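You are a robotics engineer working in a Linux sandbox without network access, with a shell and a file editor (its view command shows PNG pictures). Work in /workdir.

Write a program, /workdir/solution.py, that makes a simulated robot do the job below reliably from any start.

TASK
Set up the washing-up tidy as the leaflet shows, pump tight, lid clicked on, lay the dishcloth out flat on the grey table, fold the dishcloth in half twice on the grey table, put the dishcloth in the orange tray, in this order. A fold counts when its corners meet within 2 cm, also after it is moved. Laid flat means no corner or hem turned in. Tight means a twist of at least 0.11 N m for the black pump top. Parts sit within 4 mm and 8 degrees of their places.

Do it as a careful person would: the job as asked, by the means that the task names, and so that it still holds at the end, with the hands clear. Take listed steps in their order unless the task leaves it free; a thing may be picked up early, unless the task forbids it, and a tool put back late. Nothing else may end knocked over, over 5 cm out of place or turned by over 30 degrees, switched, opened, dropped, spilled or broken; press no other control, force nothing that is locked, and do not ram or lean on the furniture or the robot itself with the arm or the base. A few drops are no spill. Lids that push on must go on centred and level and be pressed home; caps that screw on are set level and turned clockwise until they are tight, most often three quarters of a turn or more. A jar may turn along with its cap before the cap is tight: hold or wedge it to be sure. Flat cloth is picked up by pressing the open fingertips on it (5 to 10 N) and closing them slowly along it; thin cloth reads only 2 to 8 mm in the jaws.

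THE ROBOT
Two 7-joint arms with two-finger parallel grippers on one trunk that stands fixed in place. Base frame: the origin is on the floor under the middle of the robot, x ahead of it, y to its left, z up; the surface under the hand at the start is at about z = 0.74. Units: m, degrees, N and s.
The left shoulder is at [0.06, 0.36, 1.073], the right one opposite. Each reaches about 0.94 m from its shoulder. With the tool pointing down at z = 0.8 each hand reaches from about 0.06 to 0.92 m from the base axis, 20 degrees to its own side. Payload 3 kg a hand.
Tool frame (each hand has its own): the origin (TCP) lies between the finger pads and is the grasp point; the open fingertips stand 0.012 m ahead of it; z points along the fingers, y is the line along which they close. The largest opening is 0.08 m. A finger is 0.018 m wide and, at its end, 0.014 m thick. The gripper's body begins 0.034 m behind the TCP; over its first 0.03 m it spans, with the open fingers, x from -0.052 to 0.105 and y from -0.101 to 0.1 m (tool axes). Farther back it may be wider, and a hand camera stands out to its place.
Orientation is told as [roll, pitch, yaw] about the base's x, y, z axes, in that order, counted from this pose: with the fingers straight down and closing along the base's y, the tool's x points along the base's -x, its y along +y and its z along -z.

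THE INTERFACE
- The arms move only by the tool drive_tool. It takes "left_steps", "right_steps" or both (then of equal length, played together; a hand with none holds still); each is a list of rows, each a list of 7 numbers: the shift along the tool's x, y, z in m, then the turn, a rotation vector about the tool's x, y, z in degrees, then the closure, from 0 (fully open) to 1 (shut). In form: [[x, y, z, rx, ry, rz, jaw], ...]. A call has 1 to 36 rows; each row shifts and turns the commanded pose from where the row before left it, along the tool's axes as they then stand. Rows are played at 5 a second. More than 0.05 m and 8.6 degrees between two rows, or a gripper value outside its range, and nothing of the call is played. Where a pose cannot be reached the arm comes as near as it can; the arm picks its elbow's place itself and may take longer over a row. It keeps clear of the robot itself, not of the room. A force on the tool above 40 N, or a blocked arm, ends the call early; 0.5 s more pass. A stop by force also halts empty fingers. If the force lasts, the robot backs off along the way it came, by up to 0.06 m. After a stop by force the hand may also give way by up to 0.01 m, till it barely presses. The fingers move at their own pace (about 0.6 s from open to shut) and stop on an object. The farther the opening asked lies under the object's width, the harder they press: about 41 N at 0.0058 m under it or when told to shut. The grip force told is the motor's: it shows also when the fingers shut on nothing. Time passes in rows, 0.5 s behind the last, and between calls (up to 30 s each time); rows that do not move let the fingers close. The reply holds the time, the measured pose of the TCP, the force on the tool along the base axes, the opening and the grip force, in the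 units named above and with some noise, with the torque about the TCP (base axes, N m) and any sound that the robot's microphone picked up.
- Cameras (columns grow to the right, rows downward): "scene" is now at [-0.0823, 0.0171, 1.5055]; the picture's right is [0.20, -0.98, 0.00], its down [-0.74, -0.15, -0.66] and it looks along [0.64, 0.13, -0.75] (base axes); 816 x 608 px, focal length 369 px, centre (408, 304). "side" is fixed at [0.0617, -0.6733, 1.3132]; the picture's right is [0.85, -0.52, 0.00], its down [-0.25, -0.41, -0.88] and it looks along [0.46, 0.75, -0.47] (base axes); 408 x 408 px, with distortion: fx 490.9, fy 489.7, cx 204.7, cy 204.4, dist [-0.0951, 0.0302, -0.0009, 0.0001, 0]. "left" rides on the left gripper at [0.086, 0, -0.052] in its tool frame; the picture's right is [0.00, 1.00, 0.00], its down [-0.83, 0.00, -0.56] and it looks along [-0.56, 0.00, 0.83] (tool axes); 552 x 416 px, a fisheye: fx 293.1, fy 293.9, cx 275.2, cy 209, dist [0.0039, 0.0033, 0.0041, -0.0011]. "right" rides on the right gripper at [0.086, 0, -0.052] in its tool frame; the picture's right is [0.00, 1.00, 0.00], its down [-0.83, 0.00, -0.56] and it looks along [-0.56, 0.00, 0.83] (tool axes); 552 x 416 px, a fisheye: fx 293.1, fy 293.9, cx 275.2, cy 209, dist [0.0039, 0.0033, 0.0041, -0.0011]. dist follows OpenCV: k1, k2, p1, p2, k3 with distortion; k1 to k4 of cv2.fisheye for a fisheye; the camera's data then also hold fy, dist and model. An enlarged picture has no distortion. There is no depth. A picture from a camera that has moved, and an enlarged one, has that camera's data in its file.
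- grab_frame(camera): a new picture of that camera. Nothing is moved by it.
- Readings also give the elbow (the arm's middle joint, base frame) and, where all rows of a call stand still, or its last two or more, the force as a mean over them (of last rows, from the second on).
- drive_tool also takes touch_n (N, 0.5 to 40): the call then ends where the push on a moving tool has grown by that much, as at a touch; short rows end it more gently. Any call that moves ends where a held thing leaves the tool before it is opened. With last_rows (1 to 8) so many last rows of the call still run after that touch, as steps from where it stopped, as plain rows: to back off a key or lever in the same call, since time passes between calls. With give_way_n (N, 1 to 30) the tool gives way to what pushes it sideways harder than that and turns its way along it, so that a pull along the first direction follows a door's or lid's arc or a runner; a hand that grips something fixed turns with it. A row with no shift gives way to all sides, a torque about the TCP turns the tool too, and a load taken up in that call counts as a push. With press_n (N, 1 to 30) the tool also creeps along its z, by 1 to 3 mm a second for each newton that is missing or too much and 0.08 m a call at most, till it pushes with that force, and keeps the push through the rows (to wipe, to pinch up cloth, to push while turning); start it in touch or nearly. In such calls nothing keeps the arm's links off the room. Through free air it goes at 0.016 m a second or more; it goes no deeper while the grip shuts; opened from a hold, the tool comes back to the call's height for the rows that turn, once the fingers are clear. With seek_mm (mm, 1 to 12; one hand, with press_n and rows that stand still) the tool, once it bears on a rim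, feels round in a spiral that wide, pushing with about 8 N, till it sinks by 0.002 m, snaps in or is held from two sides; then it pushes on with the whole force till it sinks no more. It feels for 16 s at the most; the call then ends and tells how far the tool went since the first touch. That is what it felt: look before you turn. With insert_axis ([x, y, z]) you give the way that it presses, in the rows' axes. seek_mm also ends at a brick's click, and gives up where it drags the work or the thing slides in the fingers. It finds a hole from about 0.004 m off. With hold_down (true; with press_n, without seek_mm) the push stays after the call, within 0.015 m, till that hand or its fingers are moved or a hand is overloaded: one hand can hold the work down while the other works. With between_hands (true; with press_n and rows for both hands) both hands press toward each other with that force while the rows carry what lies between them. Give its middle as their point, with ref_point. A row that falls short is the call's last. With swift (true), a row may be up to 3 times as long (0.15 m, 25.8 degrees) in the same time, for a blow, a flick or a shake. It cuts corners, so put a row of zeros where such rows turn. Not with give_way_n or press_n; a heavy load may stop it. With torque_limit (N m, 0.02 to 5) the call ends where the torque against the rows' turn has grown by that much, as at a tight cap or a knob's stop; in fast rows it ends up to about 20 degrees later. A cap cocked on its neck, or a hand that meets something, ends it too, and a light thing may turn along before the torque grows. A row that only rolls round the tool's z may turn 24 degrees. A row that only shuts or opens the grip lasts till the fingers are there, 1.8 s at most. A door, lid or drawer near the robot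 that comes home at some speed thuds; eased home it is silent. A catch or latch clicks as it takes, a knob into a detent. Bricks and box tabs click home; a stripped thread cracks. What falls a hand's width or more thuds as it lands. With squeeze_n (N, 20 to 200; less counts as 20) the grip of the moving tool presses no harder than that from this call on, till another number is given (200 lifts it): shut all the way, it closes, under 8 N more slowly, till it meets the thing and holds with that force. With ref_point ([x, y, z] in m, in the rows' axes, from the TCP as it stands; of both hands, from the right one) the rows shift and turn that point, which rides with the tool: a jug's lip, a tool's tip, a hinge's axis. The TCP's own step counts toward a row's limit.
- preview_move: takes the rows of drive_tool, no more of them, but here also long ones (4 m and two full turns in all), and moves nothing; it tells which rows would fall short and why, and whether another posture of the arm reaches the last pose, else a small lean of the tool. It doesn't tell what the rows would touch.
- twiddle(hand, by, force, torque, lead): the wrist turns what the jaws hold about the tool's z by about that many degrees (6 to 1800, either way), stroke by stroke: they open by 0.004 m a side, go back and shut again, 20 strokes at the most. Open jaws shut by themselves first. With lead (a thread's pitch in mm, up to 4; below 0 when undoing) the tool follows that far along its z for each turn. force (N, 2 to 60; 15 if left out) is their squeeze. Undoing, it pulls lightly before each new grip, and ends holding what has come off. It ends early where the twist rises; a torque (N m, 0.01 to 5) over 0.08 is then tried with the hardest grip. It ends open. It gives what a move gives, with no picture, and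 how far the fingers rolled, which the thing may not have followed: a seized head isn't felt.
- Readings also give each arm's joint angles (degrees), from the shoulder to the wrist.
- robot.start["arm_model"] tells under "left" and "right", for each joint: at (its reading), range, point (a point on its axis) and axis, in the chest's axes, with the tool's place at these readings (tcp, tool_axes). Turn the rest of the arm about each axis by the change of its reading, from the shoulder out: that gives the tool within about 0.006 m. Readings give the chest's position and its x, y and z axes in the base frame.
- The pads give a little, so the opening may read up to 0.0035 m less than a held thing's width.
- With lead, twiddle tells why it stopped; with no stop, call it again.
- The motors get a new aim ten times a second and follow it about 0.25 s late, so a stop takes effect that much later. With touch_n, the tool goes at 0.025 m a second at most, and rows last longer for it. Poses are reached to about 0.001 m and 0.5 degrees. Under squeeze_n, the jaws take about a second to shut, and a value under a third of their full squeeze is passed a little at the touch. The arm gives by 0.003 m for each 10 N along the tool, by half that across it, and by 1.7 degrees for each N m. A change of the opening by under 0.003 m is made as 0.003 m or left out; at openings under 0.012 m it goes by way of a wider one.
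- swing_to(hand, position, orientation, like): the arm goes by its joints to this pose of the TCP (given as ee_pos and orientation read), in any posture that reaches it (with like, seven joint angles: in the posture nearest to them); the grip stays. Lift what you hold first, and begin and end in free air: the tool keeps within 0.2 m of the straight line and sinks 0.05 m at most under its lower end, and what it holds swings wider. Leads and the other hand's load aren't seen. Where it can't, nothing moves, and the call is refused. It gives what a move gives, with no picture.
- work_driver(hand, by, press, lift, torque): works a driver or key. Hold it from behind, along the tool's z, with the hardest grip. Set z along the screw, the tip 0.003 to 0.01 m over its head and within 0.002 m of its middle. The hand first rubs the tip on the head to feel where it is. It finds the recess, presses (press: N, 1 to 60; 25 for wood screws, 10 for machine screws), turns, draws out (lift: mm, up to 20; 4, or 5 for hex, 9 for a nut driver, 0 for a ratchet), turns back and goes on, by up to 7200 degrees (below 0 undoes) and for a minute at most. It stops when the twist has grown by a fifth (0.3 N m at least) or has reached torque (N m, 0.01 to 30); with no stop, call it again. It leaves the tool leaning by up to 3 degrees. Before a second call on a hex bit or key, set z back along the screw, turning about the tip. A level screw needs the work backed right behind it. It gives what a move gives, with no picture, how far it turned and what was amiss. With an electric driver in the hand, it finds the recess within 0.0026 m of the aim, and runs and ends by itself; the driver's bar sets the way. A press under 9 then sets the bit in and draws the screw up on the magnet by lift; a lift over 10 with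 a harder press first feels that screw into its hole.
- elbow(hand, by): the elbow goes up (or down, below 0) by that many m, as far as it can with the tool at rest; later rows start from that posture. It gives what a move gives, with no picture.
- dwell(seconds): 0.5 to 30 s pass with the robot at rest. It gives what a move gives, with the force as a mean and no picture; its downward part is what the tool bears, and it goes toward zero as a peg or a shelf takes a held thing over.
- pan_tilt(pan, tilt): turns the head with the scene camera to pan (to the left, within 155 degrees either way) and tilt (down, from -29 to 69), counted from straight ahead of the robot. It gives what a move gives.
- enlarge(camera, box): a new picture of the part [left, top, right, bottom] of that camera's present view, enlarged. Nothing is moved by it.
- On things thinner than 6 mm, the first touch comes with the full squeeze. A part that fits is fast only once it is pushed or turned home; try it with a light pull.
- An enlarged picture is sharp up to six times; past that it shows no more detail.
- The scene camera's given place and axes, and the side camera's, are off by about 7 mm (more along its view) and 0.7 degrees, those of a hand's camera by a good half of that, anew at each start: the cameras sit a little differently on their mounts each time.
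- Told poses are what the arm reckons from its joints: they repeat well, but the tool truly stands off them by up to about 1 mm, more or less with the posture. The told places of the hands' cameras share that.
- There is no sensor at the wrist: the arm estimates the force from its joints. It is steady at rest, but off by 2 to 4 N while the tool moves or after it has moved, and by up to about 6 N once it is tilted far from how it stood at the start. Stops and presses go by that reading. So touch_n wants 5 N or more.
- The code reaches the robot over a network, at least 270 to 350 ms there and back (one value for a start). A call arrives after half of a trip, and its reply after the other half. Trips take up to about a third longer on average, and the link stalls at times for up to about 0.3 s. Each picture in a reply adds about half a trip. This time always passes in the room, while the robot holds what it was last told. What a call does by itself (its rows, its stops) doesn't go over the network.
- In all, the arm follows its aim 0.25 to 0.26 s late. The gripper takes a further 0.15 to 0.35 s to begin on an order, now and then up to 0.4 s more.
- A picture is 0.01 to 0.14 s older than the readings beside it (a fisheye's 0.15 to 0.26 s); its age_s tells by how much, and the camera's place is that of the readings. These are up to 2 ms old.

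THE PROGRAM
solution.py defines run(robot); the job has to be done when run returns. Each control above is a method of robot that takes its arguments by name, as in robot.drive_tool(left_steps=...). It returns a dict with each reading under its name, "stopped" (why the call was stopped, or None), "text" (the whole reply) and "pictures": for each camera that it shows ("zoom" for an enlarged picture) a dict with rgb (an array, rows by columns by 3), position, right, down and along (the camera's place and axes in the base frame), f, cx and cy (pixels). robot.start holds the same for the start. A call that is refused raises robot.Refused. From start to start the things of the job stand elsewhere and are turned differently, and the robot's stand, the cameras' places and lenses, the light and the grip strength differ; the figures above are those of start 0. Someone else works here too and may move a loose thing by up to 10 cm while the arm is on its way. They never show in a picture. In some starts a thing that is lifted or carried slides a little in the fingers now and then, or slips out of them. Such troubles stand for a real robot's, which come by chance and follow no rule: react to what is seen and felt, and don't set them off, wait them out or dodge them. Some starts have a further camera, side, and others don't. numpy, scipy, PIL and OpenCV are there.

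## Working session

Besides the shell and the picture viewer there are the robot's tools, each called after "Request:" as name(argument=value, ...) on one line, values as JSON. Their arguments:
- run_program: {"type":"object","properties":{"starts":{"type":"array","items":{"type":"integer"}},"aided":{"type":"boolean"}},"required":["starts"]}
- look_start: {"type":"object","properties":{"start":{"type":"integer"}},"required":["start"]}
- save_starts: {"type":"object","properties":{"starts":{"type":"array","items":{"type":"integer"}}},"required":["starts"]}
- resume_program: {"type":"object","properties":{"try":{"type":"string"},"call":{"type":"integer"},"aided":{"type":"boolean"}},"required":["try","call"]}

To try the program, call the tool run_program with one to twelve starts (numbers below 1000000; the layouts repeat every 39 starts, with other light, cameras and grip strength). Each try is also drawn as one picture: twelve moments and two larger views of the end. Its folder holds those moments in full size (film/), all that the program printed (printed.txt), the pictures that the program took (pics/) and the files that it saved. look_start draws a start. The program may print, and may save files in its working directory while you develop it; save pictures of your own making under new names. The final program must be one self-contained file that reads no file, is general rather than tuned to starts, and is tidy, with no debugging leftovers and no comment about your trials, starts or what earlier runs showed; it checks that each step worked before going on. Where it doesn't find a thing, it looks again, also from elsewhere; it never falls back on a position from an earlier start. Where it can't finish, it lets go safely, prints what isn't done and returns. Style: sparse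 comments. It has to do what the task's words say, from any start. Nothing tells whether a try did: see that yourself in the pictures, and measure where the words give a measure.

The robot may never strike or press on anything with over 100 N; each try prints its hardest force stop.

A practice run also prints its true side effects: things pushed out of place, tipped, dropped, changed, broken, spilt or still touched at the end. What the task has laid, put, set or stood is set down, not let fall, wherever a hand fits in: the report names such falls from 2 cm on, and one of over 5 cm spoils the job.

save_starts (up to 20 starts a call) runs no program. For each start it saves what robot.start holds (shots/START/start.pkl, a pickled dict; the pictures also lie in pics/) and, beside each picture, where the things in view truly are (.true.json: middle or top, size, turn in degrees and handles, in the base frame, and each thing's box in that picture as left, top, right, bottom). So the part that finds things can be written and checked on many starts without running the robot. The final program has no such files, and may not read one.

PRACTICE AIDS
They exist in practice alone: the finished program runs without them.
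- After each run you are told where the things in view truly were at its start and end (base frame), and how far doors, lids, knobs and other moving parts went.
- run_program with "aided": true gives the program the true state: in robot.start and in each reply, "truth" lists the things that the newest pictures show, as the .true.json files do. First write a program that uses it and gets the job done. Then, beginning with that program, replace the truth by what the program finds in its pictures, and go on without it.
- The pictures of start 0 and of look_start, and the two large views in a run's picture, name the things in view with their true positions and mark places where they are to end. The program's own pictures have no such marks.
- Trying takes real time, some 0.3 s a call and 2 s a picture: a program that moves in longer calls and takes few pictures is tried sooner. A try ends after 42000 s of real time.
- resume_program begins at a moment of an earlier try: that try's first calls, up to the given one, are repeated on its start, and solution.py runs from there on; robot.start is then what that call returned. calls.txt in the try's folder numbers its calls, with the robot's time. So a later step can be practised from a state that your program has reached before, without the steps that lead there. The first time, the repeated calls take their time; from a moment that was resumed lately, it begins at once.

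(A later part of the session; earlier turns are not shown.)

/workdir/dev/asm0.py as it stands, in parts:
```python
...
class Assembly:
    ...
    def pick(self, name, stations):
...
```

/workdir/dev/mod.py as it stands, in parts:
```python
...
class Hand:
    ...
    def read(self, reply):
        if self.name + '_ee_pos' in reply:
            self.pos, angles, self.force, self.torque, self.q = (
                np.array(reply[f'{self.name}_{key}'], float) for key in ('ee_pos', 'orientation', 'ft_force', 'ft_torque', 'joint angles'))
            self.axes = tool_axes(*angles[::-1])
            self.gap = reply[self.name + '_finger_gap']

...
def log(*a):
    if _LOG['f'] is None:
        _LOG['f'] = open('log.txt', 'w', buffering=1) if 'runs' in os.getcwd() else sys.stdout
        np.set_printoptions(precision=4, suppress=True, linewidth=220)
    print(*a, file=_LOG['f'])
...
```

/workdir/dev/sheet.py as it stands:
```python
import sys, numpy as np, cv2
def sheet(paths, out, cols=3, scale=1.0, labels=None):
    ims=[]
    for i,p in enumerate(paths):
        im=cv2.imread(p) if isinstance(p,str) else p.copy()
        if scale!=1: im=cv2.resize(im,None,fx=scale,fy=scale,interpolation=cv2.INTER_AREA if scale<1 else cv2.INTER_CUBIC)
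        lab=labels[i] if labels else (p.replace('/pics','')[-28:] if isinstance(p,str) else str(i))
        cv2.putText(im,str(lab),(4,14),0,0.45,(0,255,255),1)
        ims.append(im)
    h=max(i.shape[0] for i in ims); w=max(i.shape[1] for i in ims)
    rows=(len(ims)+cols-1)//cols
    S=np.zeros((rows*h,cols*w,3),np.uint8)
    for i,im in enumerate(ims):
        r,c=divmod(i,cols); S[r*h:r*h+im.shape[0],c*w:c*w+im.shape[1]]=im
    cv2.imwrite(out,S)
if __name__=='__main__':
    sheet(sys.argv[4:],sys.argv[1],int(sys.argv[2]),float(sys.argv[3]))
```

```bash
cd /workdir; for s in 1 2 3 10 7 8; do echo "=== $s"; grep -E 'RESULT|CHOSEN|HELD|SPAN|SHAKEN|TROUBLE|TOO|STOP:.*limit' runs/016_start$s/log.txt | cut -c1-150; done
```

```text
=== 1
RESULT pass 0 0.3 [0.172 0.087 0.051 0.224] z [ 0. 20.  0.  0.]
CHOSEN tug [-0.06 -1.    0.  ]
RESULT pass 0 0.41 [0.188 0.085 0.125 0.264] z [ 0. 15.  0.  0.]
CHOSEN [('bis', 3), ('hem', 0)] toward
   HELD [('l', 0.0063), ('r', 0.0039)]
   TOO SHORT
RESULT pass 0 0.42 [0.186 0.081 0.141 0.264] z [ 0. 16.  0.  0.]
CHOSEN [('bis', 3), ('hem', 0)] toward
   HELD [('l', 0.0027), ('r', 0.0024)]
   TOO SHORT
RESULT pass 0 0.44 [0.19  0.08  0.159 0.262] z [ 0. 12.  0.  0.]
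CHOSEN [('hem', 3), ('cross', 2)] away
   HELD [('l', 0.0087), ('r', 0.0024)]
   SPAN 0.206 edge 0.316 away
RESULT pass 1 0.41 [0.157 0.17  0.32  0.267] z [-14.   0.   4.   0.]
CHOSEN [('bis', 1), ('hem', 2)] toward
   HELD [('l', 0.0027), ('r', 0.0045)]
   SPAN 0.208 edge 0.315 toward
RESULT pass 2 0.8 [0.291 0.261 0.154 0.272] z [0. 0. 0. 2.]
CHOSEN [('cross', 0), ('bis', 3)] away
   HELD [('l', 0.0027), ('r', 0.0069)]
   SPAN 0.252 edge 0.309 away
RESULT pass 3 0.93 [0.286 0.269 0.331 0.257] z [8. 0. 2. 0.] off [ 5.  6.  5. 44.] misfit 0.174 [ 80.  28.   4. 480.]
CHOSEN [('bis', 1), ('cross', 0)] away
   HELD [('l', 0.0021), ('r', 0.0027)]
   SPAN 0.232 edge 0.289 away
RESULT pass 4 0.99 [0.331 0.272 0.337 0.272] z [9. 0. 2. 0.] off [6. 6. 1. 1.] misfit 0.068 [28. 16.  0.  0.]
CHOSEN sweep 0 0
RESULT pass 4 1.0 [0.333 0.272 0.337 0.272] z [5. 0. 2. 0.] off [7. 6. 1. 1.] misfit 0.066 [ 0. 16.  0.  0.]
   HELD [('l', 0.0024), ('r', 0.0033)]
RESULT fold1 [0.021 0.023 0.023 0.021] 0.48 0.766
   HELD [('l', 0.0102), ('r', 0.0036)]
RESULT fold2 0.074 [[-24.0, -21.0], [-25.0, -24.0], [20.0, 19.0], [29.0, 27.0]] 0.3 0.765
   HELD [('l', 0.0021), ('r', 0.0021)]
   HELD [('l', 0.003), ('r', 0.0045)]
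  #231 t640.3 drive[17]  L[0.3761,-0.1269,0.9047] o[0.1,0.1,-90.1] F[0.8,0.9,-2.0] T[-0.03,0.04,-0.02] g0.0024 R[0.3761,-0.2433,0.905] o[0.2,-29.6,89.
  #235 t643.1 drive[6]  L[0.3765,-0.1276,0.9038] o[0.2,0.2,-90.1] F[0.3,0.1,-2.1] T[0.04,0.14,-0.02] g0.0024 R[0.3782,-0.2449,0.9048] o[0.3,-28.8,89.2
  #236 t644.4 drive[4]  L[0.3764,-0.127,0.886] o[0.1,0.3,-90.1] F[0.4,-0.4,-2.5] T[0.02,0.12,0.04] g0.0024 R[0.3801,-0.2448,0.8935] o[-0.8,-24.3,88.5]
  #237 t645.9 drive[3]  L[0.3763,-0.1276,0.8842] o[0.1,0.1,-90.1] F[-0.1,0.2,-1.1] T[0.1,-0.02,0.03] g0.0024 R[0.3794,-0.2421,0.8893] o[-1.1,-23.8,88.
RESULT moved 0.091 [[-13.0, -41.0], [3.0, -30.0], [36.0, 37.0], [-26.0, 34.0]] 0.19 0.83
RESULT home 0.103
=== 2
RESULT pass 0 0.36 [0.182 0.071 0.088 0.244] z [ 0. 20.  1.  0.]
CHOSEN tug [ 0.34 -0.94  0.  ]
RESULT pass 0 0.45 [0.192 0.069 0.152 0.268] z [ 0. 12.  1.  0.]
CHOSEN [('bis', 3), ('hem', 0)] toward
   HELD [('l', 0.0024), ('r', 0.0031)]
   SPAN 0.199 edge 0.306 toward
   SHAKEN 0.0024 0.0029
RESULT pass 1 0.67 [0.229 0.127 0.137 0.25 ] z [0. 4. 2. 0.]
CHOSEN [('cross', 2), ('hem', 3)] toward
   HELD [('l', 0.0022), ('r', 0.0026)]
   TOO SHORT
RESULT pass 1 0.67 [0.233 0.135 0.138 0.247] z [0. 5. 3. 0.]
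CHOSEN [('cross', 2), ('hem', 3)] toward
   HELD [('l', 0.0022), ('r', 0.0024)]
   TOO SHORT
RESULT pass 1 0.66 [0.235 0.145 0.141 0.209] z [ 0. 12.  2. 16.]
CHOSEN [('cross', 2), ('hem', 3)] toward
   HELD [('l', 0.0086), ('r', 0.0041)]
   TOO SHORT
RESULT pass 1 0.64 [0.232 0.152 0.145 0.194] z [ 0. 21.  4.  5.]
CHOSEN [('hem', None), ('hem', None)] away
   HELD [('l', 0.0024), ('r', 0.0036)]
   SPAN 0.362 edge 0.522 away
   SHAKEN 0.0024 0.0036
  #127 t327.1 drive[4]  L[0.246,0.1397,0.7986] o[-0.3,-0.2,-0.2] F[-1.7,0.6,1.0] T[0.04,-0.2,0.15] g0.0583 R[0.2465,-0.28,0.7999] o[-4.4,23.9,-1.5] F[
TROUBLE the dishcloth is not in view
=== 3
RESULT pass 0 0.29 [0.159 0.082 0.065 0.222] z [0. 9. 2. 0.]
CHOSEN tug [ 0.05 -1.    0.  ]
RESULT pass 0 0.33 [0.165 0.083 0.095 0.252] z [0. 7. 0. 0.]
CHOSEN [('bis', 3), ('cross', 2)] away
   HELD [('l', 0.0022), ('r', 0.0026)]
   SPAN 0.228 edge 0.285 away
   SHAKEN 0.0022 0.0026
RESULT pass 1 0.99 [0.319 0.275 0.331 0.262] z [0. 0. 7. 0.] off [ 1.  1.  3. 21.] misfit 0.074 [  0.   0.  40. 104.]
CHOSEN sweep 2 0
RESULT pass 1 0.99 [0.319 0.275 0.332 0.264] z [0. 0. 2. 0.] off [ 1.  2.  2. 21.] misfit 0.063 [  0.   0.   0. 108.]
CHOSEN [('bis', 1), ('cross', 2)] toward
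   HELD [('l', 0.0026), ('r', 0.0026)]
   SPAN 0.293 edge 0.350 toward
   SHAKEN 0.0026 0.0026
RESULT pass 2 0.99 [0.33  0.266 0.326 0.268] z [0. 0. 5. 0.] off [ 1. 11.  3.  8.] misfit 0.066 [  0. 200.   0.  28.]
CHOSEN sweep 2 0
RESULT pass 2 0.99 [0.33  0.266 0.326 0.27 ] z [0. 0. 4. 0.] off [ 1. 12.  3.  7.] misfit 0.064 [  0. 200.   0.  28.]
CHOSEN [('cross', 0), ('bis', 3)] away
   HELD [('l', 0.0022), ('r', 0.0026)]
   SPAN 0.283 edge 0.340 away
   SHAKEN 0.0022 0.0026
RESULT pass 3 0.99 [0.331 0.272 0.333 0.274] z [1. 0. 3. 0.] off [2. 6. 0. 3.] misfit 0.062 [20. 84.  0. 28.]
   HELD [('l', 0.0029), ('r', 0.0035)]
RESULT fold1 [0.029 0.036 0.036 0.029] 0.3 0.777
   HELD [('l', 0.0067), ('r', 0.0035)]
RESULT fold2 0.279 [[-15.0, -136.0], [18.0, 106.0], [23.0, 140.0], [-26.0, -110.0]] 0.21 0.777
   HELD [('l', 0.007), ('r', 0.0)]
  #201 t522.5 drive[8]  L[0.4728,0.1256,0.752] o[-0.1,0.0,-89.9] F[0.1,-0.6,1.8] T[-0.01,0.0,-0.14] g0.0560 R[0.4731,-0.1041,0.7563] o[0.0,0.0,90.1] F
   HELD [('l', 0.0058), ('r', 0.0)]
RESULT moved 0.281 [[-22.0, -132.0], [5.0, 99.0], [49.0, 140.0], [-32.0, -106.0]] 0.21 0.781
RESULT home 0.280
=== 10
RESULT pass 0 0.3 [0.094 0.089 0.068 0.154] z [ 0. 32.  0. 10.]
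CHOSEN tug [ 0.6 -0.8  0. ]
RESULT pass 0 0.4 [0.077 0.136 0.134 0.183] z [0. 0. 0. 1.]
CHOSEN [('bis', 1), ('cross', 2)] toward
   HELD [('l', 0.002), ('r', 0.0027)]
   SPAN 0.294 edge 0.351 toward
RESULT pass 1 0.94 [0.335 0.271 0.306 0.26 ] z [0. 0. 0. 0.] off [ 4.  3. 13.  4.] misfit 0.152 [  0.  96. 388.   0.]
CHOSEN [('bis', 1), ('cross', 0)] away
   HELD [('l', 0.0023), ('r', 0.0023)]
   SPAN 0.228 edge 0.285 away
RESULT pass 2 0.97 [0.333 0.254 0.31  0.274] z [7. 0. 0. 0.] off [ 8. 26.  2.  3.] misfit 0.077 [  8. 248.   0.   0.]
CHOSEN sweep 0 1
RESULT pass 2 0.97 [0.334 0.254 0.31  0.274] z [3. 0. 0. 0.] off [ 9. 26.  2.  4.] misfit 0.075 [  0. 240.   4.   0.]
CHOSEN [('bis', 3), ('cross', 0)] toward
   HELD [('l', 0.0023), ('r', 0.0027)]
   SPAN 0.296 edge 0.353 toward
RESULT pass 3 0.99 [0.333 0.251 0.31  0.274] z [9. 0. 0. 0.] off [ 7. 27.  1.  4.] misfit 0.081 [ 48. 288.  24.   4.]
CHOSEN sweep 0 1
RESULT pass 3 0.99 [0.333 0.253 0.31  0.274] z [6. 0. 0. 0.] off [ 8. 27.  1.  4.] misfit 0.079 [ 12. 276.  24.   4.]
CHOSEN [('bis', 3), ('cross', 2)] away
   HELD [('l', 0.0023), ('r', 0.0023)]
   SPAN 0.233 edge 0.290 away
RESULT pass 4 0.99 [0.328 0.271 0.33  0.264] z [4. 0. 7. 0.] off [5. 1. 7. 7.] misfit 0.080 [  0.  60.  68. 136.]
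CHOSEN sweep 2 1
RESULT pass 4 0.99 [0.328 0.271 0.331 0.264] z [4. 0. 4. 0.] off [5. 1. 6. 8.] misfit 0.073 [  0.  60.   0. 128.]
   HELD [('l', 0.0027), ('r', 0.0031)]
RESULT fold1 [0.013 0.011 0.011 0.013] 0.49 0.763
   HELD [('l', 0.0027), ('r', 0.0035)]
   HELD [('l', 0.0039), ('r', 0.0039)]
RESULT fold2 0.098 [[-11.0, 42.0], [4.0, -19.0], [7.0, -33.0], [-1.0, 10.0]] 0.21 0.812
   HELD [('l', 0.0086), ('r', 0.0101)]
  #225 t581.4 drive[4]  L[0.5916,-0.0689,0.8442] o[0.0,-15.5,-90.3] F[1.6,-1.2,-0.8] T[0.02,0.08,-0.03] g0.0300 R[0.5903,-0.2016,0.8438] o[0.2,-15.0,9
  #227 t586.1 swing  R[0.5964,-0.1931,0.8651] o[0.4,-20.5,86.6] F[0.3,4.3,1.6] T[-0.53,-0.07,0.13] g0.0300 STOP:stopped (right hand): the force on the
TROUBLE the right arm was stopped: stopped (right hand): the force on the tool passed its limit at 54 N (the readings are from after the stop); the co
=== 7
RESULT pass 0 0.26 [0.116 0.055 0.046 0.171] z [ 0. 18.  0.  0.]
CHOSEN tug [-0.25 -0.97  0.  ]
RESULT pass 0 0.3 [0.125 0.068 0.063 0.199] z [1. 8. 0. 0.]
CHOSEN [('hem', 3), ('cross', 2)] away
   HELD [('l', 0.0023), ('r', 0.0027)]
   TOO SHORT
RESULT pass 0 0.3 [0.146 0.064 0.09  0.208] z [1. 6. 0. 8.]
CHOSEN tug [-0.15 -0.99  0.  ]
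RESULT pass 0 0.41 [0.166 0.065 0.162 0.244] z [1. 9. 1. 0.]
CHOSEN [('hem', 3), ('cross', 2)] away
   HELD [('l', 0.0023), ('r', 0.0029)]
   TOO SHORT
RESULT pass 0 0.37 [0.174 0.067 0.151 0.208] z [ 0. 12.  9.  7.]
CHOSEN [('hem', None), ('hem', None)] toward
   HELD [('l', 0.004), ('r', 0.0029)]
   SPAN 0.241 edge 0.401 toward
   SHAKEN 0.0038 0.0027
RESULT pass 1 0.41 [0.156 0.155 0.301 0.248] z [ 5.  1. 10.  7.]
CHOSEN [('bis', 1), ('hem', 2)] away
   HELD [('l', 0.0022), ('r', 0.004)]
   SPAN 0.210 edge 0.317 away
   SHAKEN 0.0022 0.0038
RESULT pass 2 0.56 [0.275 0.273 0.312 0.256] z [ 6.  1. 16.  0.]
CHOSEN [('cross', 0), ('bis', 1)] away
   HELD [('l', 0.0031), ('r', 0.002)]
   SPAN 0.232 edge 0.289 away
   SHAKEN 0.0031 0.002
RESULT pass 3 0.96 [0.313 0.263 0.335 0.268] z [ 8.  0.  2. 16.] off [10.  4.  4. 19.] misfit 0.098 [204.  40.   0.   4.]
CHOSEN sweep 0 0
CHOSEN sweep 3 0
RESULT pass 3 0.97 [0.317 0.27  0.335 0.27 ] z [ 8.  0.  2. 15.] off [ 3.  3.  6. 14.] misfit 0.088 [36. 48.  0.  0.]
CHOSEN sweep 0 1
CHOSEN sweep 3 1
RESULT pass 3 0.97 [0.318 0.27  0.335 0.27 ] z [ 7.  0.  2. 15.] off [ 4.  3.  5. 13.] misfit 0.087 [32. 52.  0.  0.]
   HELD [('l', 0.0027), ('r', 0.007)]
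RESULT fold1 [0.024 0.013 0.013 0.024] 0.49 0.766
   HELD [('l', 0.0104), ('r', 0.0034)]
RESULT fold2 0.135 [[-33.0, -59.0], [-34.0, -46.0], [25.0, 52.0], [43.0, 53.0]] 0.34 0.769
   HELD [('l', 0.0022), ('r', 0.0041)]
   HELD [('l', 0.0036), ('r', 0.0038)]
RESULT moved 0.174 [[-37.0, -77.0], [-37.0, -73.0], [23.0, 86.0], [51.0, 63.0]] 0.32 0.799
RESULT home 0.173
=== 8
RESULT pass 0 0.27 [0.161 0.11  0.019 0.234] z [0. 0. 3. 0.]
CHOSEN tug [ 0.27 -0.96  0.  ]
RESULT pass 0 0.29 [0.158 0.116 0.022 0.239] z [0. 0. 0. 0.]
CHOSEN tug [ 0.45 -0.89  0.  ]
RESULT pass 0 0.29 [0.159 0.115 0.025 0.241] z [0. 0. 0. 0.]
CHOSEN [('hem', None), ('hem', None)] toward
   HELD [('l', 0.0032), ('r', 0.0042)]
   SPAN 0.313 edge 0.473 toward
   SHAKEN 0.0027 0.004
  #68 t161.7 drive[5]  L[0.3581,0.1344,0.7739] o[0.3,0.2,0.4] F[2.0,-1.5,0.5] T[-0.01,0.02,-0.01] g0.0027 R[0.3592,-0.1759,0.7722] o[-0.4,0.1,-0.3] F[
  #69 t162.9 drive[2]  L[0.3576,0.1325,0.7738] o[0.9,0.2,0.3] F[0.5,-2.2,2.7] T[0.07,0.14,0.1] g0.0027 R[0.3593,-0.1754,0.7637] o[-0.4,0.1,-0.3] F[-0.
  #73 t171.7 drive[4]  L[0.3499,0.1817,0.8363] o[0.6,-0.1,0.3] F[0.6,-0.6,0.5] T[0.05,-0.02,0.06] g0.0582 R[0.3503,-0.22,0.835] o[-0.5,-0.1,0.2] F[-0.
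RESULT pass 1 0.67 [0.313 0.088 0.333 0.272] z [0. 5. 0. 0.]
CHOSEN [('cross', 2), ('bis', 1)] away
  #78 t184.6 swing  R[0.4194,-0.2394,0.864] o[-2.4,27.6,28.5] F[-0.6,1.5,-0.3] T[-0.14,-0.1,0.12] g0.0359 STOP:stopped (right hand): the force on the 
TROUBLE the right arm was stopped: stopped (right hand): the force on the tool passed its limit at 61 N (the readings are from after the stop); the co
```

```bash
cd /workdir; for s in 14 0 15 16; do echo "=== $s"; grep -E 'STATE' runs/016_start$s/log.txt | cut -c1-150; done; python3 dev/sheet.py dev/v/a.png 5 0.7 runs/016_start14/top*.png
```

```text
=== 14
STATE hang 0.14 ( -32  128 -298) ( -34 -132 -292) (  26 -126    1) (  -1  113  -15)
STATE laid 0.92 (-308  135    0) (-298 -140    0) (  25 -125   34) (  -1  111   20)
STATE hang 0.18 (  -4  163 -243) (  -4  150  -20) ( -20 -164    7) (  23 -150 -220)
STATE laid 0.93 ( 251  160    0) (  -3  150   16) ( -21 -162   43) ( 214 -150    0)
STATE hang 0.14 (  22 -132    8) (   6  115  -19) ( -22  131 -307) (  -6 -121 -282)
STATE laid 0.93 (  22 -131   43) (   5  115   16) (-313  124    2) (-292 -147    0)
STATE f1 hang 0.09 (  20 -149 -144) (   6  124 -163) (   0  138 -152) (  12 -129 -145)
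STATE f1 laid 0.46 (-132 -148    0) (-147  128    7) (-136  137    9) (-134 -131    3)
STATE f2 hang 0.11 ( -48  -31 -129) ( -63   -1 -129) ( -61    9 -127) ( -47  -16 -120)
STATE f2 laid 0.22 (-122   70    3) (-101   80    2) ( -98   75    0) (-102   58    5)
STATE f2 laid ramp 0.22 (-124   70    1) (-102   79    2) ( -87   81    0) (-101   52    3)
STATE f2 laid edge 0.22 (-122   68    5) (-100   78    2) ( -98   75    0) ( -94   48    5)
STATE carry hang 0.09 ( -24   58 -123) (  -7   67 -110) (  -7   56 -140) ( -15   38  -93)
STATE carry laid 0.21 (-108   61   14) ( -93   72    5) (-116   57    4) ( -78   38    8)
=== 0
STATE hang 0.13 ( -11  118 -305) ( -33 -139 -290) (  16 -128  -14) (   4  114  -18)
STATE laid 0.89 (-308  118    0) (-282 -156    0) (  17 -127   22) (   4  114   16)
STATE hang0 0.15 ( -15  122 -306) (  -8 -137 -288) (  17 -120  -13) (   4  107  -18)
STATE hang 0.28 ( -72  122 -303) ( -56 -125 -289) (  17 -120  -13) (   3  106  -20)
STATE laid 0.9 (-307  118    0) (-282 -158    0) (  18 -127   22) (   3  112   15)
STATE f1 hang 0.08 (  15  138 -150) (  -5 -131 -154) (   6 -142 -149) (  15  123 -178)
STATE f1 laid 0.48 (-137  141    0) (-137 -135    4) (-132 -146    0) (-159  125    6)
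STATE f2 hang 0.11 ( -38   38 -130) ( -44  -31 -125) ( -41  -37 -130) ( -53   31 -130)
STATE f2 laid 0.1 ( -39   35    0) ( -55  -15    5) ( -55  -28    0) ( -39   30    0)
=== 15
STATE hang 0.18 (  27  -99  -34) (  10 -120 -102) (  50   -2 -218) (   2  108  -14)
STATE laid 0.51 (  32 -106    0) ( 109 -140    9) ( 231   27    0) (   2  107   23)
STATE hang0 0.19 (  29  -91  -41) (  13 -112 -107) (  26    2 -225) (   3  101  -14)
STATE hang 0.21 (  33  -90  -39) (  25 -104 -113) (  65   13 -224) (   3  101  -14)
STATE laid 0.51 (  35  -99    2) ( 119 -114    0) ( 233   27    0) (   3  108   22)
STATE hang 0.13 ( -27  125 -286) ( -35 -126 -297) (  15 -127   -4) (  -1  115  -15)
STATE laid 0.91 (-303  134    2) (-300 -138    1) (  16 -127   31) (   0  115   19)
STATE hang0 0.18 ( -61  132 -291) ( -54 -133 -295) (  16 -121   -4) (   0  107  -16)
STATE hang 0.13 ( -15  139 -292) (  -7 -129 -298) (  15 -120   -3) (   1  107  -15)
STATE laid 0.92 (-304  139    1) (-300 -136    1) (  16 -127   32) (  -0  114   18)
STATE hang 0.2 (  15  149 -249) (  -2  150  -20) ( -17 -163   10) (  23 -160 -222)
STATE laid 0.91 ( 251  154    2) (  -2  149   15) ( -16 -161   45) ( 213 -154    0)
STATE hang0 0.21 ( -15  148 -246) (  -2  143  -21) ( -16 -154   10) (  -1 -142 -215)
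STATE hang 0.2 (   2  153 -250) (  -1  143  -21) ( -17 -155   10) ( -15 -125 -215)
STATE laid 0.88 ( 250  154    3) (  -2  148   15) ( -16 -161   46) ( 207 -129    2)
STATE hang 0.13 (  15 -131    7) (   2  114  -15) ( -15  161 -295) (   7  -91 -300)
STATE laid 0.94 (  17 -130   44) (   0  113   19) (-304  133    4) (-294 -132    0)
STATE f1 hang 0.1 (  29 -143 -137) (   9  115 -136) (   8  132 -151) (  21 -131 -136)
STATE f1 laid 0.44 (-126 -146    0) (-119  113   11) (-132  132   20) (-132 -131    4)
STATE f2 hang 0.14 ( -20   54 -134) (  13   56 -112) (  17   68 -120) ( -17   59 -113)
STATE f2 laid 0.2 (-117   55    0) ( -89   52    2) ( -97   66    0) (-101   65    4)
STATE f2 laid edge 0.21 (-117   56    0) ( -90   51    2) ( -95   72    0) ( -99   67    4)
STATE carry hang 0.1 ( -26   50 -103) (  -5   42  -79) ( -13   67  -90) ( -19   59  -80)
STATE carry laid 0.19 ( -95   52    4) ( -65   39    6) ( -70   72    8) ( -75   64    5)
=== 16
STATE hang 0.16 (  24 -120  -48) (  53 -124 -219) (  11  104 -253) (  -5  108  -22)
STATE laid 0.8 (  32 -139    0) ( 220 -188    0) ( 247  120    0) (  -3  108   15)
STATE hang0 0.15 (  24 -107  -53) (  37 -102 -227) (  28  118 -251) (  -4  101  -20)
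STATE hang 0.15 (  19 -108  -54) (  58  -90 -225) ( -18  124 -248) (  -3  100  -20)
STATE laid 0.82 (  17 -141    0) ( 217 -196    0) ( 249  119    0) (  -2  107   16)
STATE hang 0.18 (   0 -159 -230) (  -1 -144  -14) (  26  162    5) ( -17  161 -235)
STATE laid 0.92 (-245 -167    0) (  -1 -143   21) (  25  161   39) (-238  168    0)
STATE hang0 0.21 (   7 -163 -233) (  -2 -136  -15) (  25  154    5) (  -1  151 -234)
STATE hang 0.2 (  24 -163 -232) (  -0 -136  -15) (  25  154    5) ( -15  154 -234)
STATE laid 0.91 (-244 -168    0) (  -0 -143   20) (  24  159   41) (-238  167    0)
STATE f1 hang 0.1 (-132   -0 -153) ( 130    1 -143) ( 148   31 -135) (-120   -7 -160)
STATE f1 laid 0.15 (-123   48   32) ( 122  -20   34) ( 138   -5   46) (-118   41   25)
STATE f2 hang 0.14 (   1  126  -15) (   0 -128   -9) (   1 -143  -13) (  -5   89  -40)
STATE f2 laid 0.2 (   1  126    9) (   0 -128   14) (   1 -143    9) ( -21   90    5)
STATE carry hang 0.18 (   7  159  -12) (  23  -57 -120) (  31  -63 -136) (  -6  103  -40)
STATE carry laid 0.18 (   8  160  106) ( -22  -61    4) ( -33  -70    0) (  -7  103   79)
```

View /workdir/dev/v/a.png

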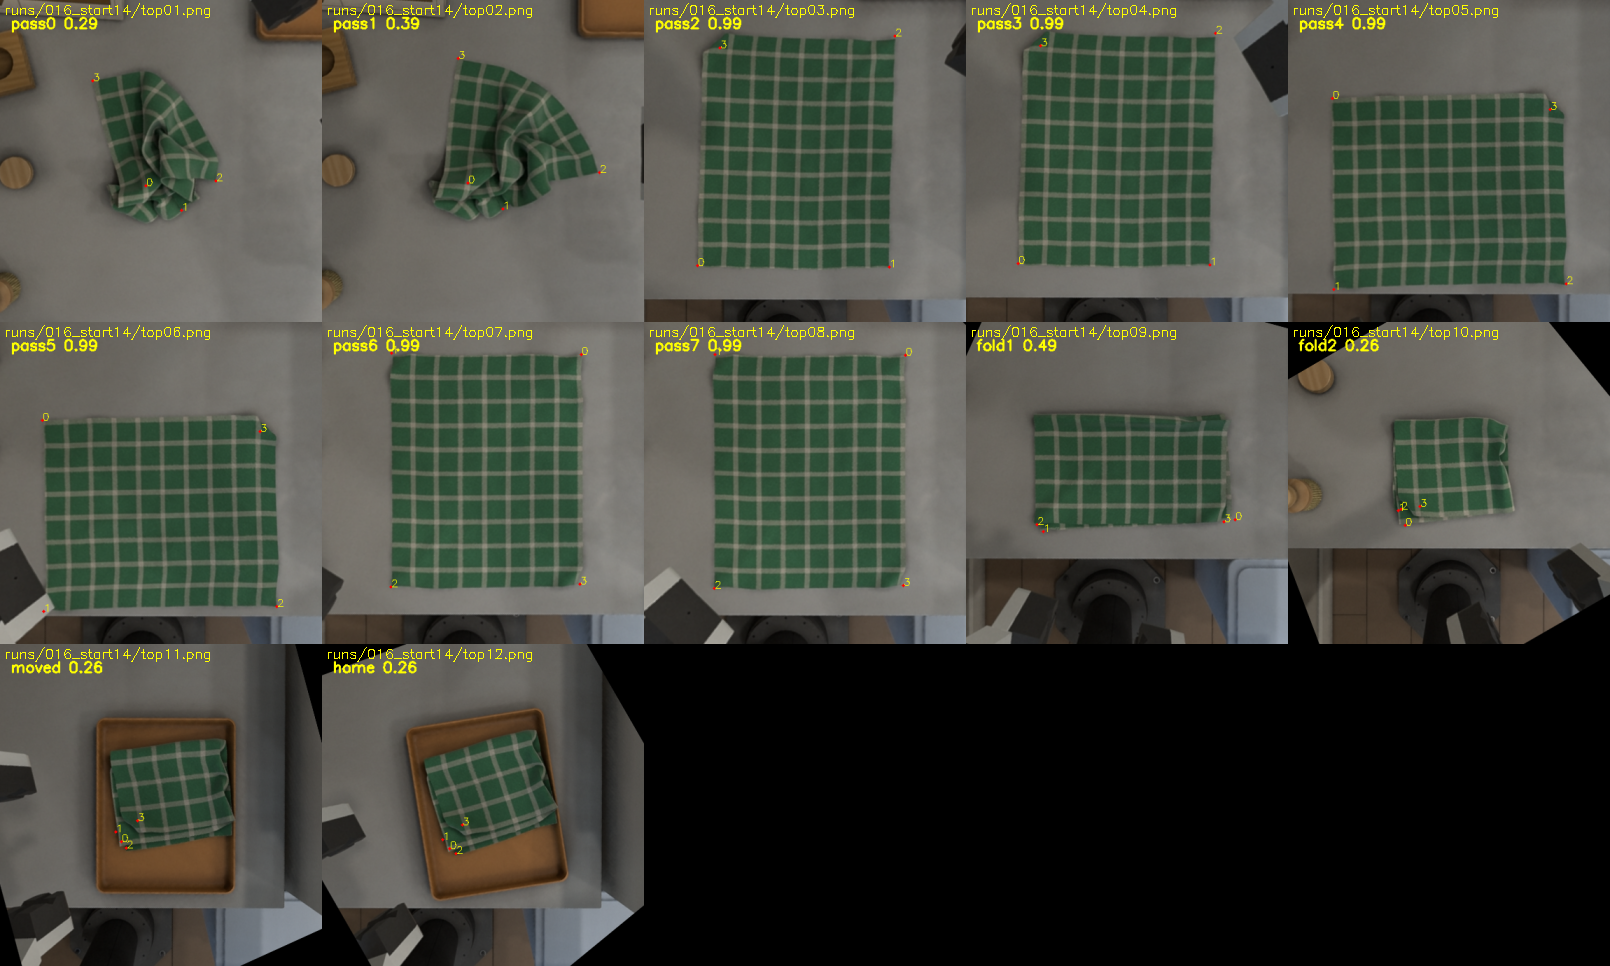

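```bash
cd /workdir; cat > dev/v/pick.py <<'E'
import sys,re,glob,cv2,numpy as np
# pick.py run tags starts -> sheet of top pictures with these tags
run,tags=sys.argv[1],sys.argv[2].split(','); rows=[]
crop=int(sys.argv[3]); scale=float(sys.argv[4]); cols=int(sys.argv[5]); ims=[]
for s in sys.argv[6:]:
    d=f'/workdir/runs/{run}_start{s}'; L=open(d+'/log.txt').read().split('\n')
    names=[L[i-1].split()[1] for i,l in enumerate(L) if l.startswith('   offset')]
    for t in tags:
        idx=[i for i,n in enumerate(names) if n.startswith(t.rstrip('-'))]
        if not idx: continue
        i=idx[-1]
        im=cv2.imread(d+'/top%02d.png'%(i+1))[crop:460-crop,crop:460-crop]; im=cv2.resize(im,None,fx=scale,fy=scale,interpolation=cv2.INTER_CUBIC)
        im=np.clip(im*1.35,0,255).astype(np.uint8); cv2.putText(im,f'{s} {names[i]}',(3,16),0,0.6,(0,255,255),2); ims.append(im)
while len(ims)%cols: ims.append(ims[0]*0)
cv2.imwrite('/workdir/dev/v/a.png',np.vstack([np.hstack(ims[i:i+cols]) for i in range(0,len(ims),cols)]))
E
python3 dev/v/pick.py 016 fold1,fold2 60 1.15 4 15 9 0 1 10 7
```

```text
(no output)
```

View /workdir/dev/v/a.png

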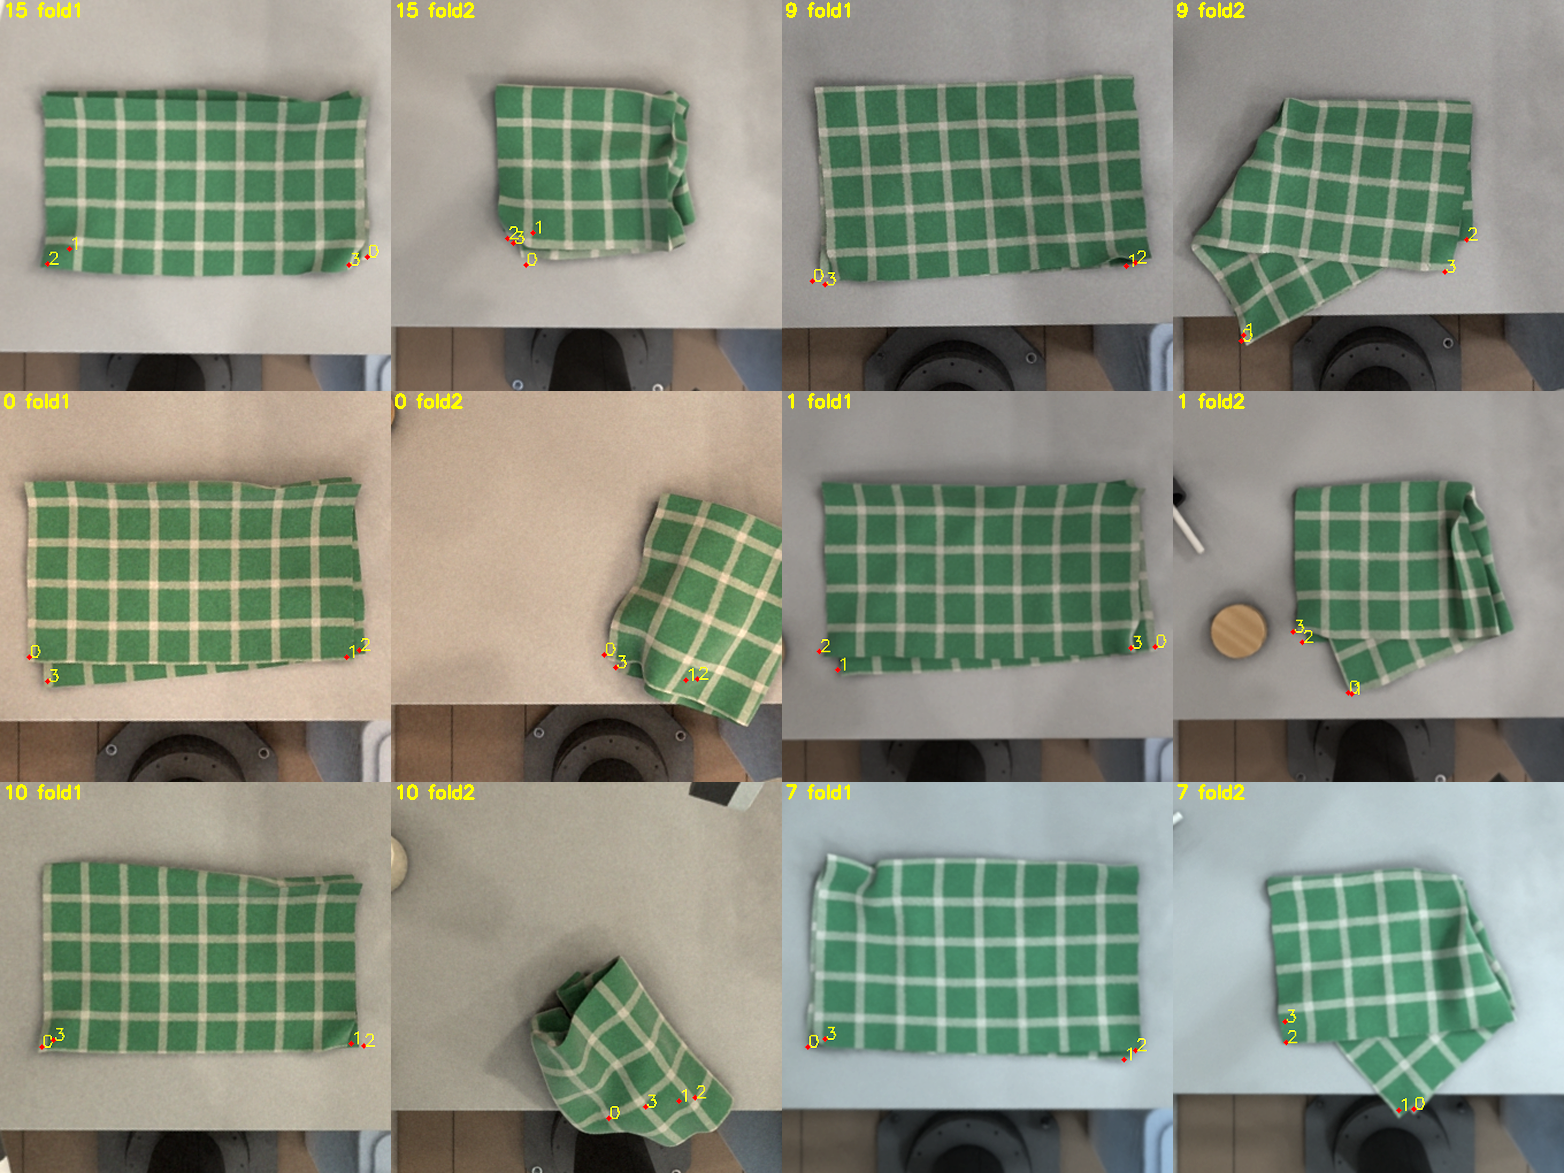

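```bash
cd /workdir; for s in 11 15 16 1 2 9 7; do echo "=== $s"; grep -E 'clean|option|CHOSEN' runs/016_start$s/log.txt | head -9 | cut -c1-150; done; python3 dev/sheet.py dev/v/a.png 6 0.58 $(for s in 11 15 16 1 2 9 7 8 10; do echo runs/016_start$s/top01.png runs/016_start$s/top02.png; done)
```

```text
=== 11
   clean {3: np.float32(0.09)}
CHOSEN tug [-0.19 -0.98  0.  ]
   clean {2: np.float32(0.18), 3: np.float32(0.1)}
   option [('bis', 3), ('cross', 2)] score 1.89 cost 54.1
   option [('bis', 3), ('hem', 0)] score -0.04 cost 14.0
   option [('hem', 0), ('bis', 3)] score -0.04 cost 40.0
CHOSEN [('bis', 3), ('hem', 0)] toward
   clean {2: np.float32(0.15), 3: np.float32(0.16)}
   option [('bis', 3), ('cross', 2)] score 1.74 cost 52.8
=== 15
   clean {3: np.float32(0.06)}
CHOSEN tug [ 0.42 -0.91  0.  ]
   clean {2: np.float32(0.1), 3: np.float32(0.07)}
   option [('bis', 3), ('cross', 2)] score 2.35 cost 55.2
   option [('bis', 3), ('hem', 0)] score 0.16 cost 15.3
   option [('hem', 0), ('bis', 3)] score 0.16 cost 80.4
   option [('hem', 1), ('cross', 2)] score -0.11 cost 12.4
CHOSEN [('bis', 3), ('hem', 0)] toward
   clean {2: np.float32(0.06), 3: np.float32(0.16)}
=== 16
   clean {3: np.float32(0.09)}
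CHOSEN tug [ 0.04 -1.    0.  ]
   clean {2: np.float32(0.12), 3: np.float32(0.09)}
   option [('bis', 3), ('cross', 2)] score 2.14 cost 47.9
   option [('bis', 3), ('hem', 0)] score -0.02 cost 14.6
   option [('hem', 0), ('bis', 3)] score -0.02 cost 99.0
CHOSEN [('bis', 3), ('hem', 0)] toward
   clean {1: np.float32(0.1), 2: np.float32(0.07), 3: np.float32(0.11)}
   option [('cross', 2), ('bis', 1)] score 2.35 cost 5.9
=== 1
   clean {3: np.float32(0.08)}
CHOSEN tug [-0.06 -1.    0.  ]
   clean {2: np.float32(0.15), 3: np.float32(0.09)}
   option [('bis', 3), ('cross', 2)] score 2.04 cost 53.9
   option [('bis', 3), ('hem', 0)] score -0.05 cost 15.9
   option [('hem', 0), ('bis', 3)] score -0.05 cost 61.0
   option [('hem', None), ('hem', None)] score -1.47 cost 52.5
CHOSEN [('bis', 3), ('hem', 0)] toward
   clean {2: np.float32(0.12), 3: np.float32(0.19)}
=== 2
   clean {2: np.float32(0.15), 3: np.float32(0.07)}
CHOSEN tug [ 0.34 -0.94  0.  ]
   clean {2: np.float32(0.1), 3: np.float32(0.08)}
   option [('bis', 3), ('cross', 2)] score 2.28 cost 52.3
   option [('bis', 3), ('hem', 0)] score 0.13 cost 12.1
   option [('hem', 0), ('bis', 3)] score 0.13 cost 37.6
CHOSEN [('bis', 3), ('hem', 0)] toward
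   clean {2: np.float32(0.08)}
   option [('cross', 2), ('hem', 3)] score 0.08 cost 10.6
=== 9
   clean {2: np.float32(0.19), 3: np.float32(0.11)}
CHOSEN tug [-0.16 -0.99  0.  ]
   clean {3: np.float32(0.07)}
CHOSEN tug [-0.28 -0.96  0.  ]
   clean {3: np.float32(0.07)}
   option [('bis', 3), ('hem', 2)] score 0.15 cost 99.0
   option [('bis', 3), ('hem', 0)] score 0.01 cost 103.0
   option [('hem', 0), ('bis', 3)] score 0.01 cost 121.5
   option [('hem', None), ('hem', None)] score -1.41 cost 49.7
=== 7
   clean {}
CHOSEN tug [-0.25 -0.97  0.  ]
   clean {2: np.float32(0.21)}
   option [('hem', 3), ('cross', 2)] score -0.47 cost 37.7
   option [('hem', None), ('hem', None)] score -1.65 cost 49.4
   option [('hem', None), ('hem', None)] score -1.67 cost 49.6
   option [('hem', None), ('hem', None)] score -1.68 cost 46.8
   option [('hem', None), ('hem', None)] score -1.72 cost 49.3
   option [('hem', None), ('hem', None)] score -1.74 cost 49.4
```

View /workdir/dev/v/a.png

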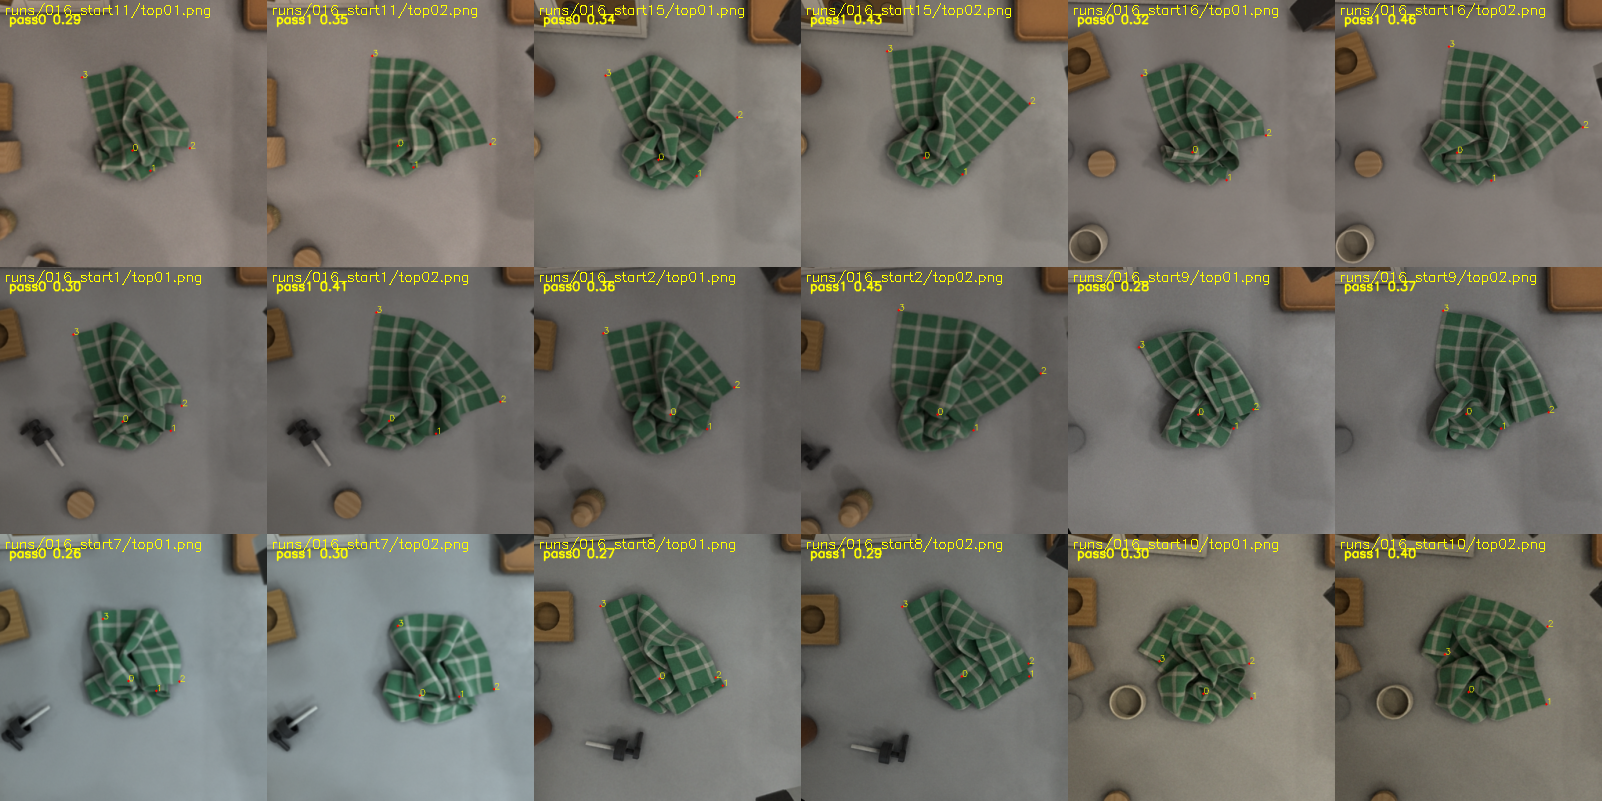

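```bash
cd /workdir; sed -n 40,66p runs/016_start0/calls.txt | cut -c1-150; grep -n -E '^  #(5[0-9]|6[0-3]) |RESULT' runs/016_start0/log.txt | cut -c1-170 | head -30; grep -n -E 'NIP|Nip\(|pinch.*0\.0[0-9]+.*opening' dev/cl0.py dev/cl1.py dev/cl2.py | head -20
```

```text
40 91.6 s drive_tool
41 100.4 s drive_tool
42 101.8 s drive_tool
43 104.6 s drive_tool
44 106.5 s drive_tool
45 106.9 s enlarge
46 115.2 s drive_tool
47 116.3 s drive_tool
48 116.7 s enlarge
49 119.5 s drive_tool
50 120.0 s enlarge
51 124.1 s drive_tool
52 124.5 s enlarge
53 132.9 s drive_tool
54 134.0 s drive_tool
55 134.4 s enlarge
56 136.4 s drive_tool
57 144.3 s drive_tool
58 146.1 s drive_tool
59 151.9 s swing_to
60 154.3 s swing_to
61 154.7 s enlarge
62 159.7 s drive_tool
63 161.6 s swing_to
64 164.5 s swing_to
65 166.6 s drive_tool
66 168.5 s drive_tool
31:RESULT pass 0 0.28 [0.136 0.072 0.082 0.212] z [0. 7. 0. 0.]
45:RESULT pass 0 0.36 [0.151 0.072 0.142 0.249] z [0. 7. 0. 0.]
73:  #50 t-1.0 enlar {'camera': 'scene', 'box': [300, 190, 620, 430]}   {'2.53 times; it has an f, cx and cy of its own': ''}
76:  #51 t124.1 drive[9] {'swift': True} L[0.6199,0.0844,1.1095] o[-0.2,-0.4,134.8] F[-1.2,1.2,-2.3] T[-0.07,-0.07,0.0] g0.0023 R[0.6195,-0.1243,1.1096] o[0.0,0.4,135.2] 
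78:  #52 t-1.0 enlar {'camera': 'scene', 'box': [300, 190, 620, 430]}   {'2.53 times; it has an f, cx and cy of its own': ''}
81:  #53 t132.9 drive[36]  L[0.7134,0.0906,0.7834] o[-0.2,-0.3,134.7] F[-0.1,-1.6,-2.4] T[-0.04,0.03,-0.02] g0.0023 R[0.7148,-0.1304,0.7845] o[-0.1,0.3,135.2] F[1.3,1.2,-
82:  #54 t134.0 drive[1]  L[0.7327,0.0914,0.7757] o[-0.1,-0.3,134.8] F[-0.5,-1.9,-1.5] T[-0.09,-0.05,0.05] g0.0023 R[0.7339,-0.1302,0.7763] o[0.0,0.3,135.1] F[0.5,1.5,-0.
83:  #55 t-1.0 enlar {'camera': 'scene', 'box': [300, 190, 620, 430]}   {'2.53 times; it has an f, cx and cy of its own': ''}
86:  #56 t136.4 drive[5]  L[0.7338,0.0906,0.7539] o[-0.2,-0.2,134.8] F[0.4,-1.0,1.6] T[-0.14,-0.08,0.12] g0.0023 R[0.7351,-0.1297,0.7541] o[0.0,0.3,135.2] F[-0.8,1.5,2.6]
88:  #57 t144.3 drive[11]  L[0.7581,0.1094,0.7538] o[0.0,-0.1,134.7] F[-2.3,0.0,2.3] T[-0.16,-0.19,0.04] g0.0377 R[0.7439,-0.133,0.754] o[0.0,0.2,135.2] F[-1.9,0.3,2.7] T
89:  #58 t146.1 drive[4]  L[0.76,0.1292,0.8503] o[0.0,-0.2,134.8] F[-0.7,1.1,-1.4] T[-0.14,-0.08,0.04] g0.0377 R[0.743,-0.1536,0.8505] o[0.1,0.2,135.2] F[0.7,-1.3,1.1] T[
90:  #59 t151.9 swing  L[0.3995,0.3396,1.0805] o[0.2,-0.2,0.2] F[-1.9,0.9,-1.9] T[-0.04,-0.22,-0.02] g0.0377  
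91:  #60 t154.3 swing  R[0.5334,0.0103,1.1098] o[0.1,21.8,150.1] F[1.9,-3.2,-0.5] T[0.38,0.08,0.29] g0.0483  
92:  #61 t-1.0 enlar {'camera': 'right', 'box': [110, 0, 440, 295]}   {'1.20 times; it has an f, cx and cy of its own': ''}
95:RESULT pass 1 0.98 [0.332 0.275 0.327 0.264] z [0. 0. 2. 0.] off [3. 4. 7. 5.] misfit 0.072 [ 0.  0. 88. 20.]
97:  #62 t159.7 drive[1]  L[0.4,0.3398,1.0801] o[0.2,-0.2,0.1] F[-1.0,0.6,-2.4] T[-0.09,-0.19,0.0] g0.0577 R[0.5332,0.0103,1.1095] o[0.0,21.9,150.0] F[1.7,-3.2,-0.3] T[0.
98:  #63 t161.6 swing  R[0.6208,-0.1811,0.851] o[0.0,-0.2,92.6] F[1.8,-0.7,0.4] T[0.0,0.11,0.22] g0.0582  
124:RESULT fold1 [0.027 0.013 0.013 0.027] 0.51 0.765
162:RESULT fold2 0.084 [[14.0, 40.0], [-9.0, -30.0], [-8.0, -40.0], [3.0, 30.0]] 0.24 0.776
dev/cl2.py:7:NIPS = {'bis': Nip(0.014, 0.014, 45, 0.036, (0.027, 0.027), 0, 0.022, 0.004),
dev/cl2.py:8:        'cross': Nip(0.022, 0.022, -45, 0.046, (0.022, 0.03), 0, 0, 0.004),
dev/cl2.py:9:        'hem1': Nip(0.028, 0.014, 0, 0.058, (0.057, 0.018), 0, 0.03, 0.008),
dev/cl2.py:10:        'hem2': Nip(0.055, 0.014, 0, 0.058, (0.084, 0.018), 0.022, 0.03, 0.04)}
dev/cl2.py:417:                    cost, plan = job.plan_spread([tips[n] for n in order], [NIPS[names[n]] for n in order], outline.centre, edge)
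```

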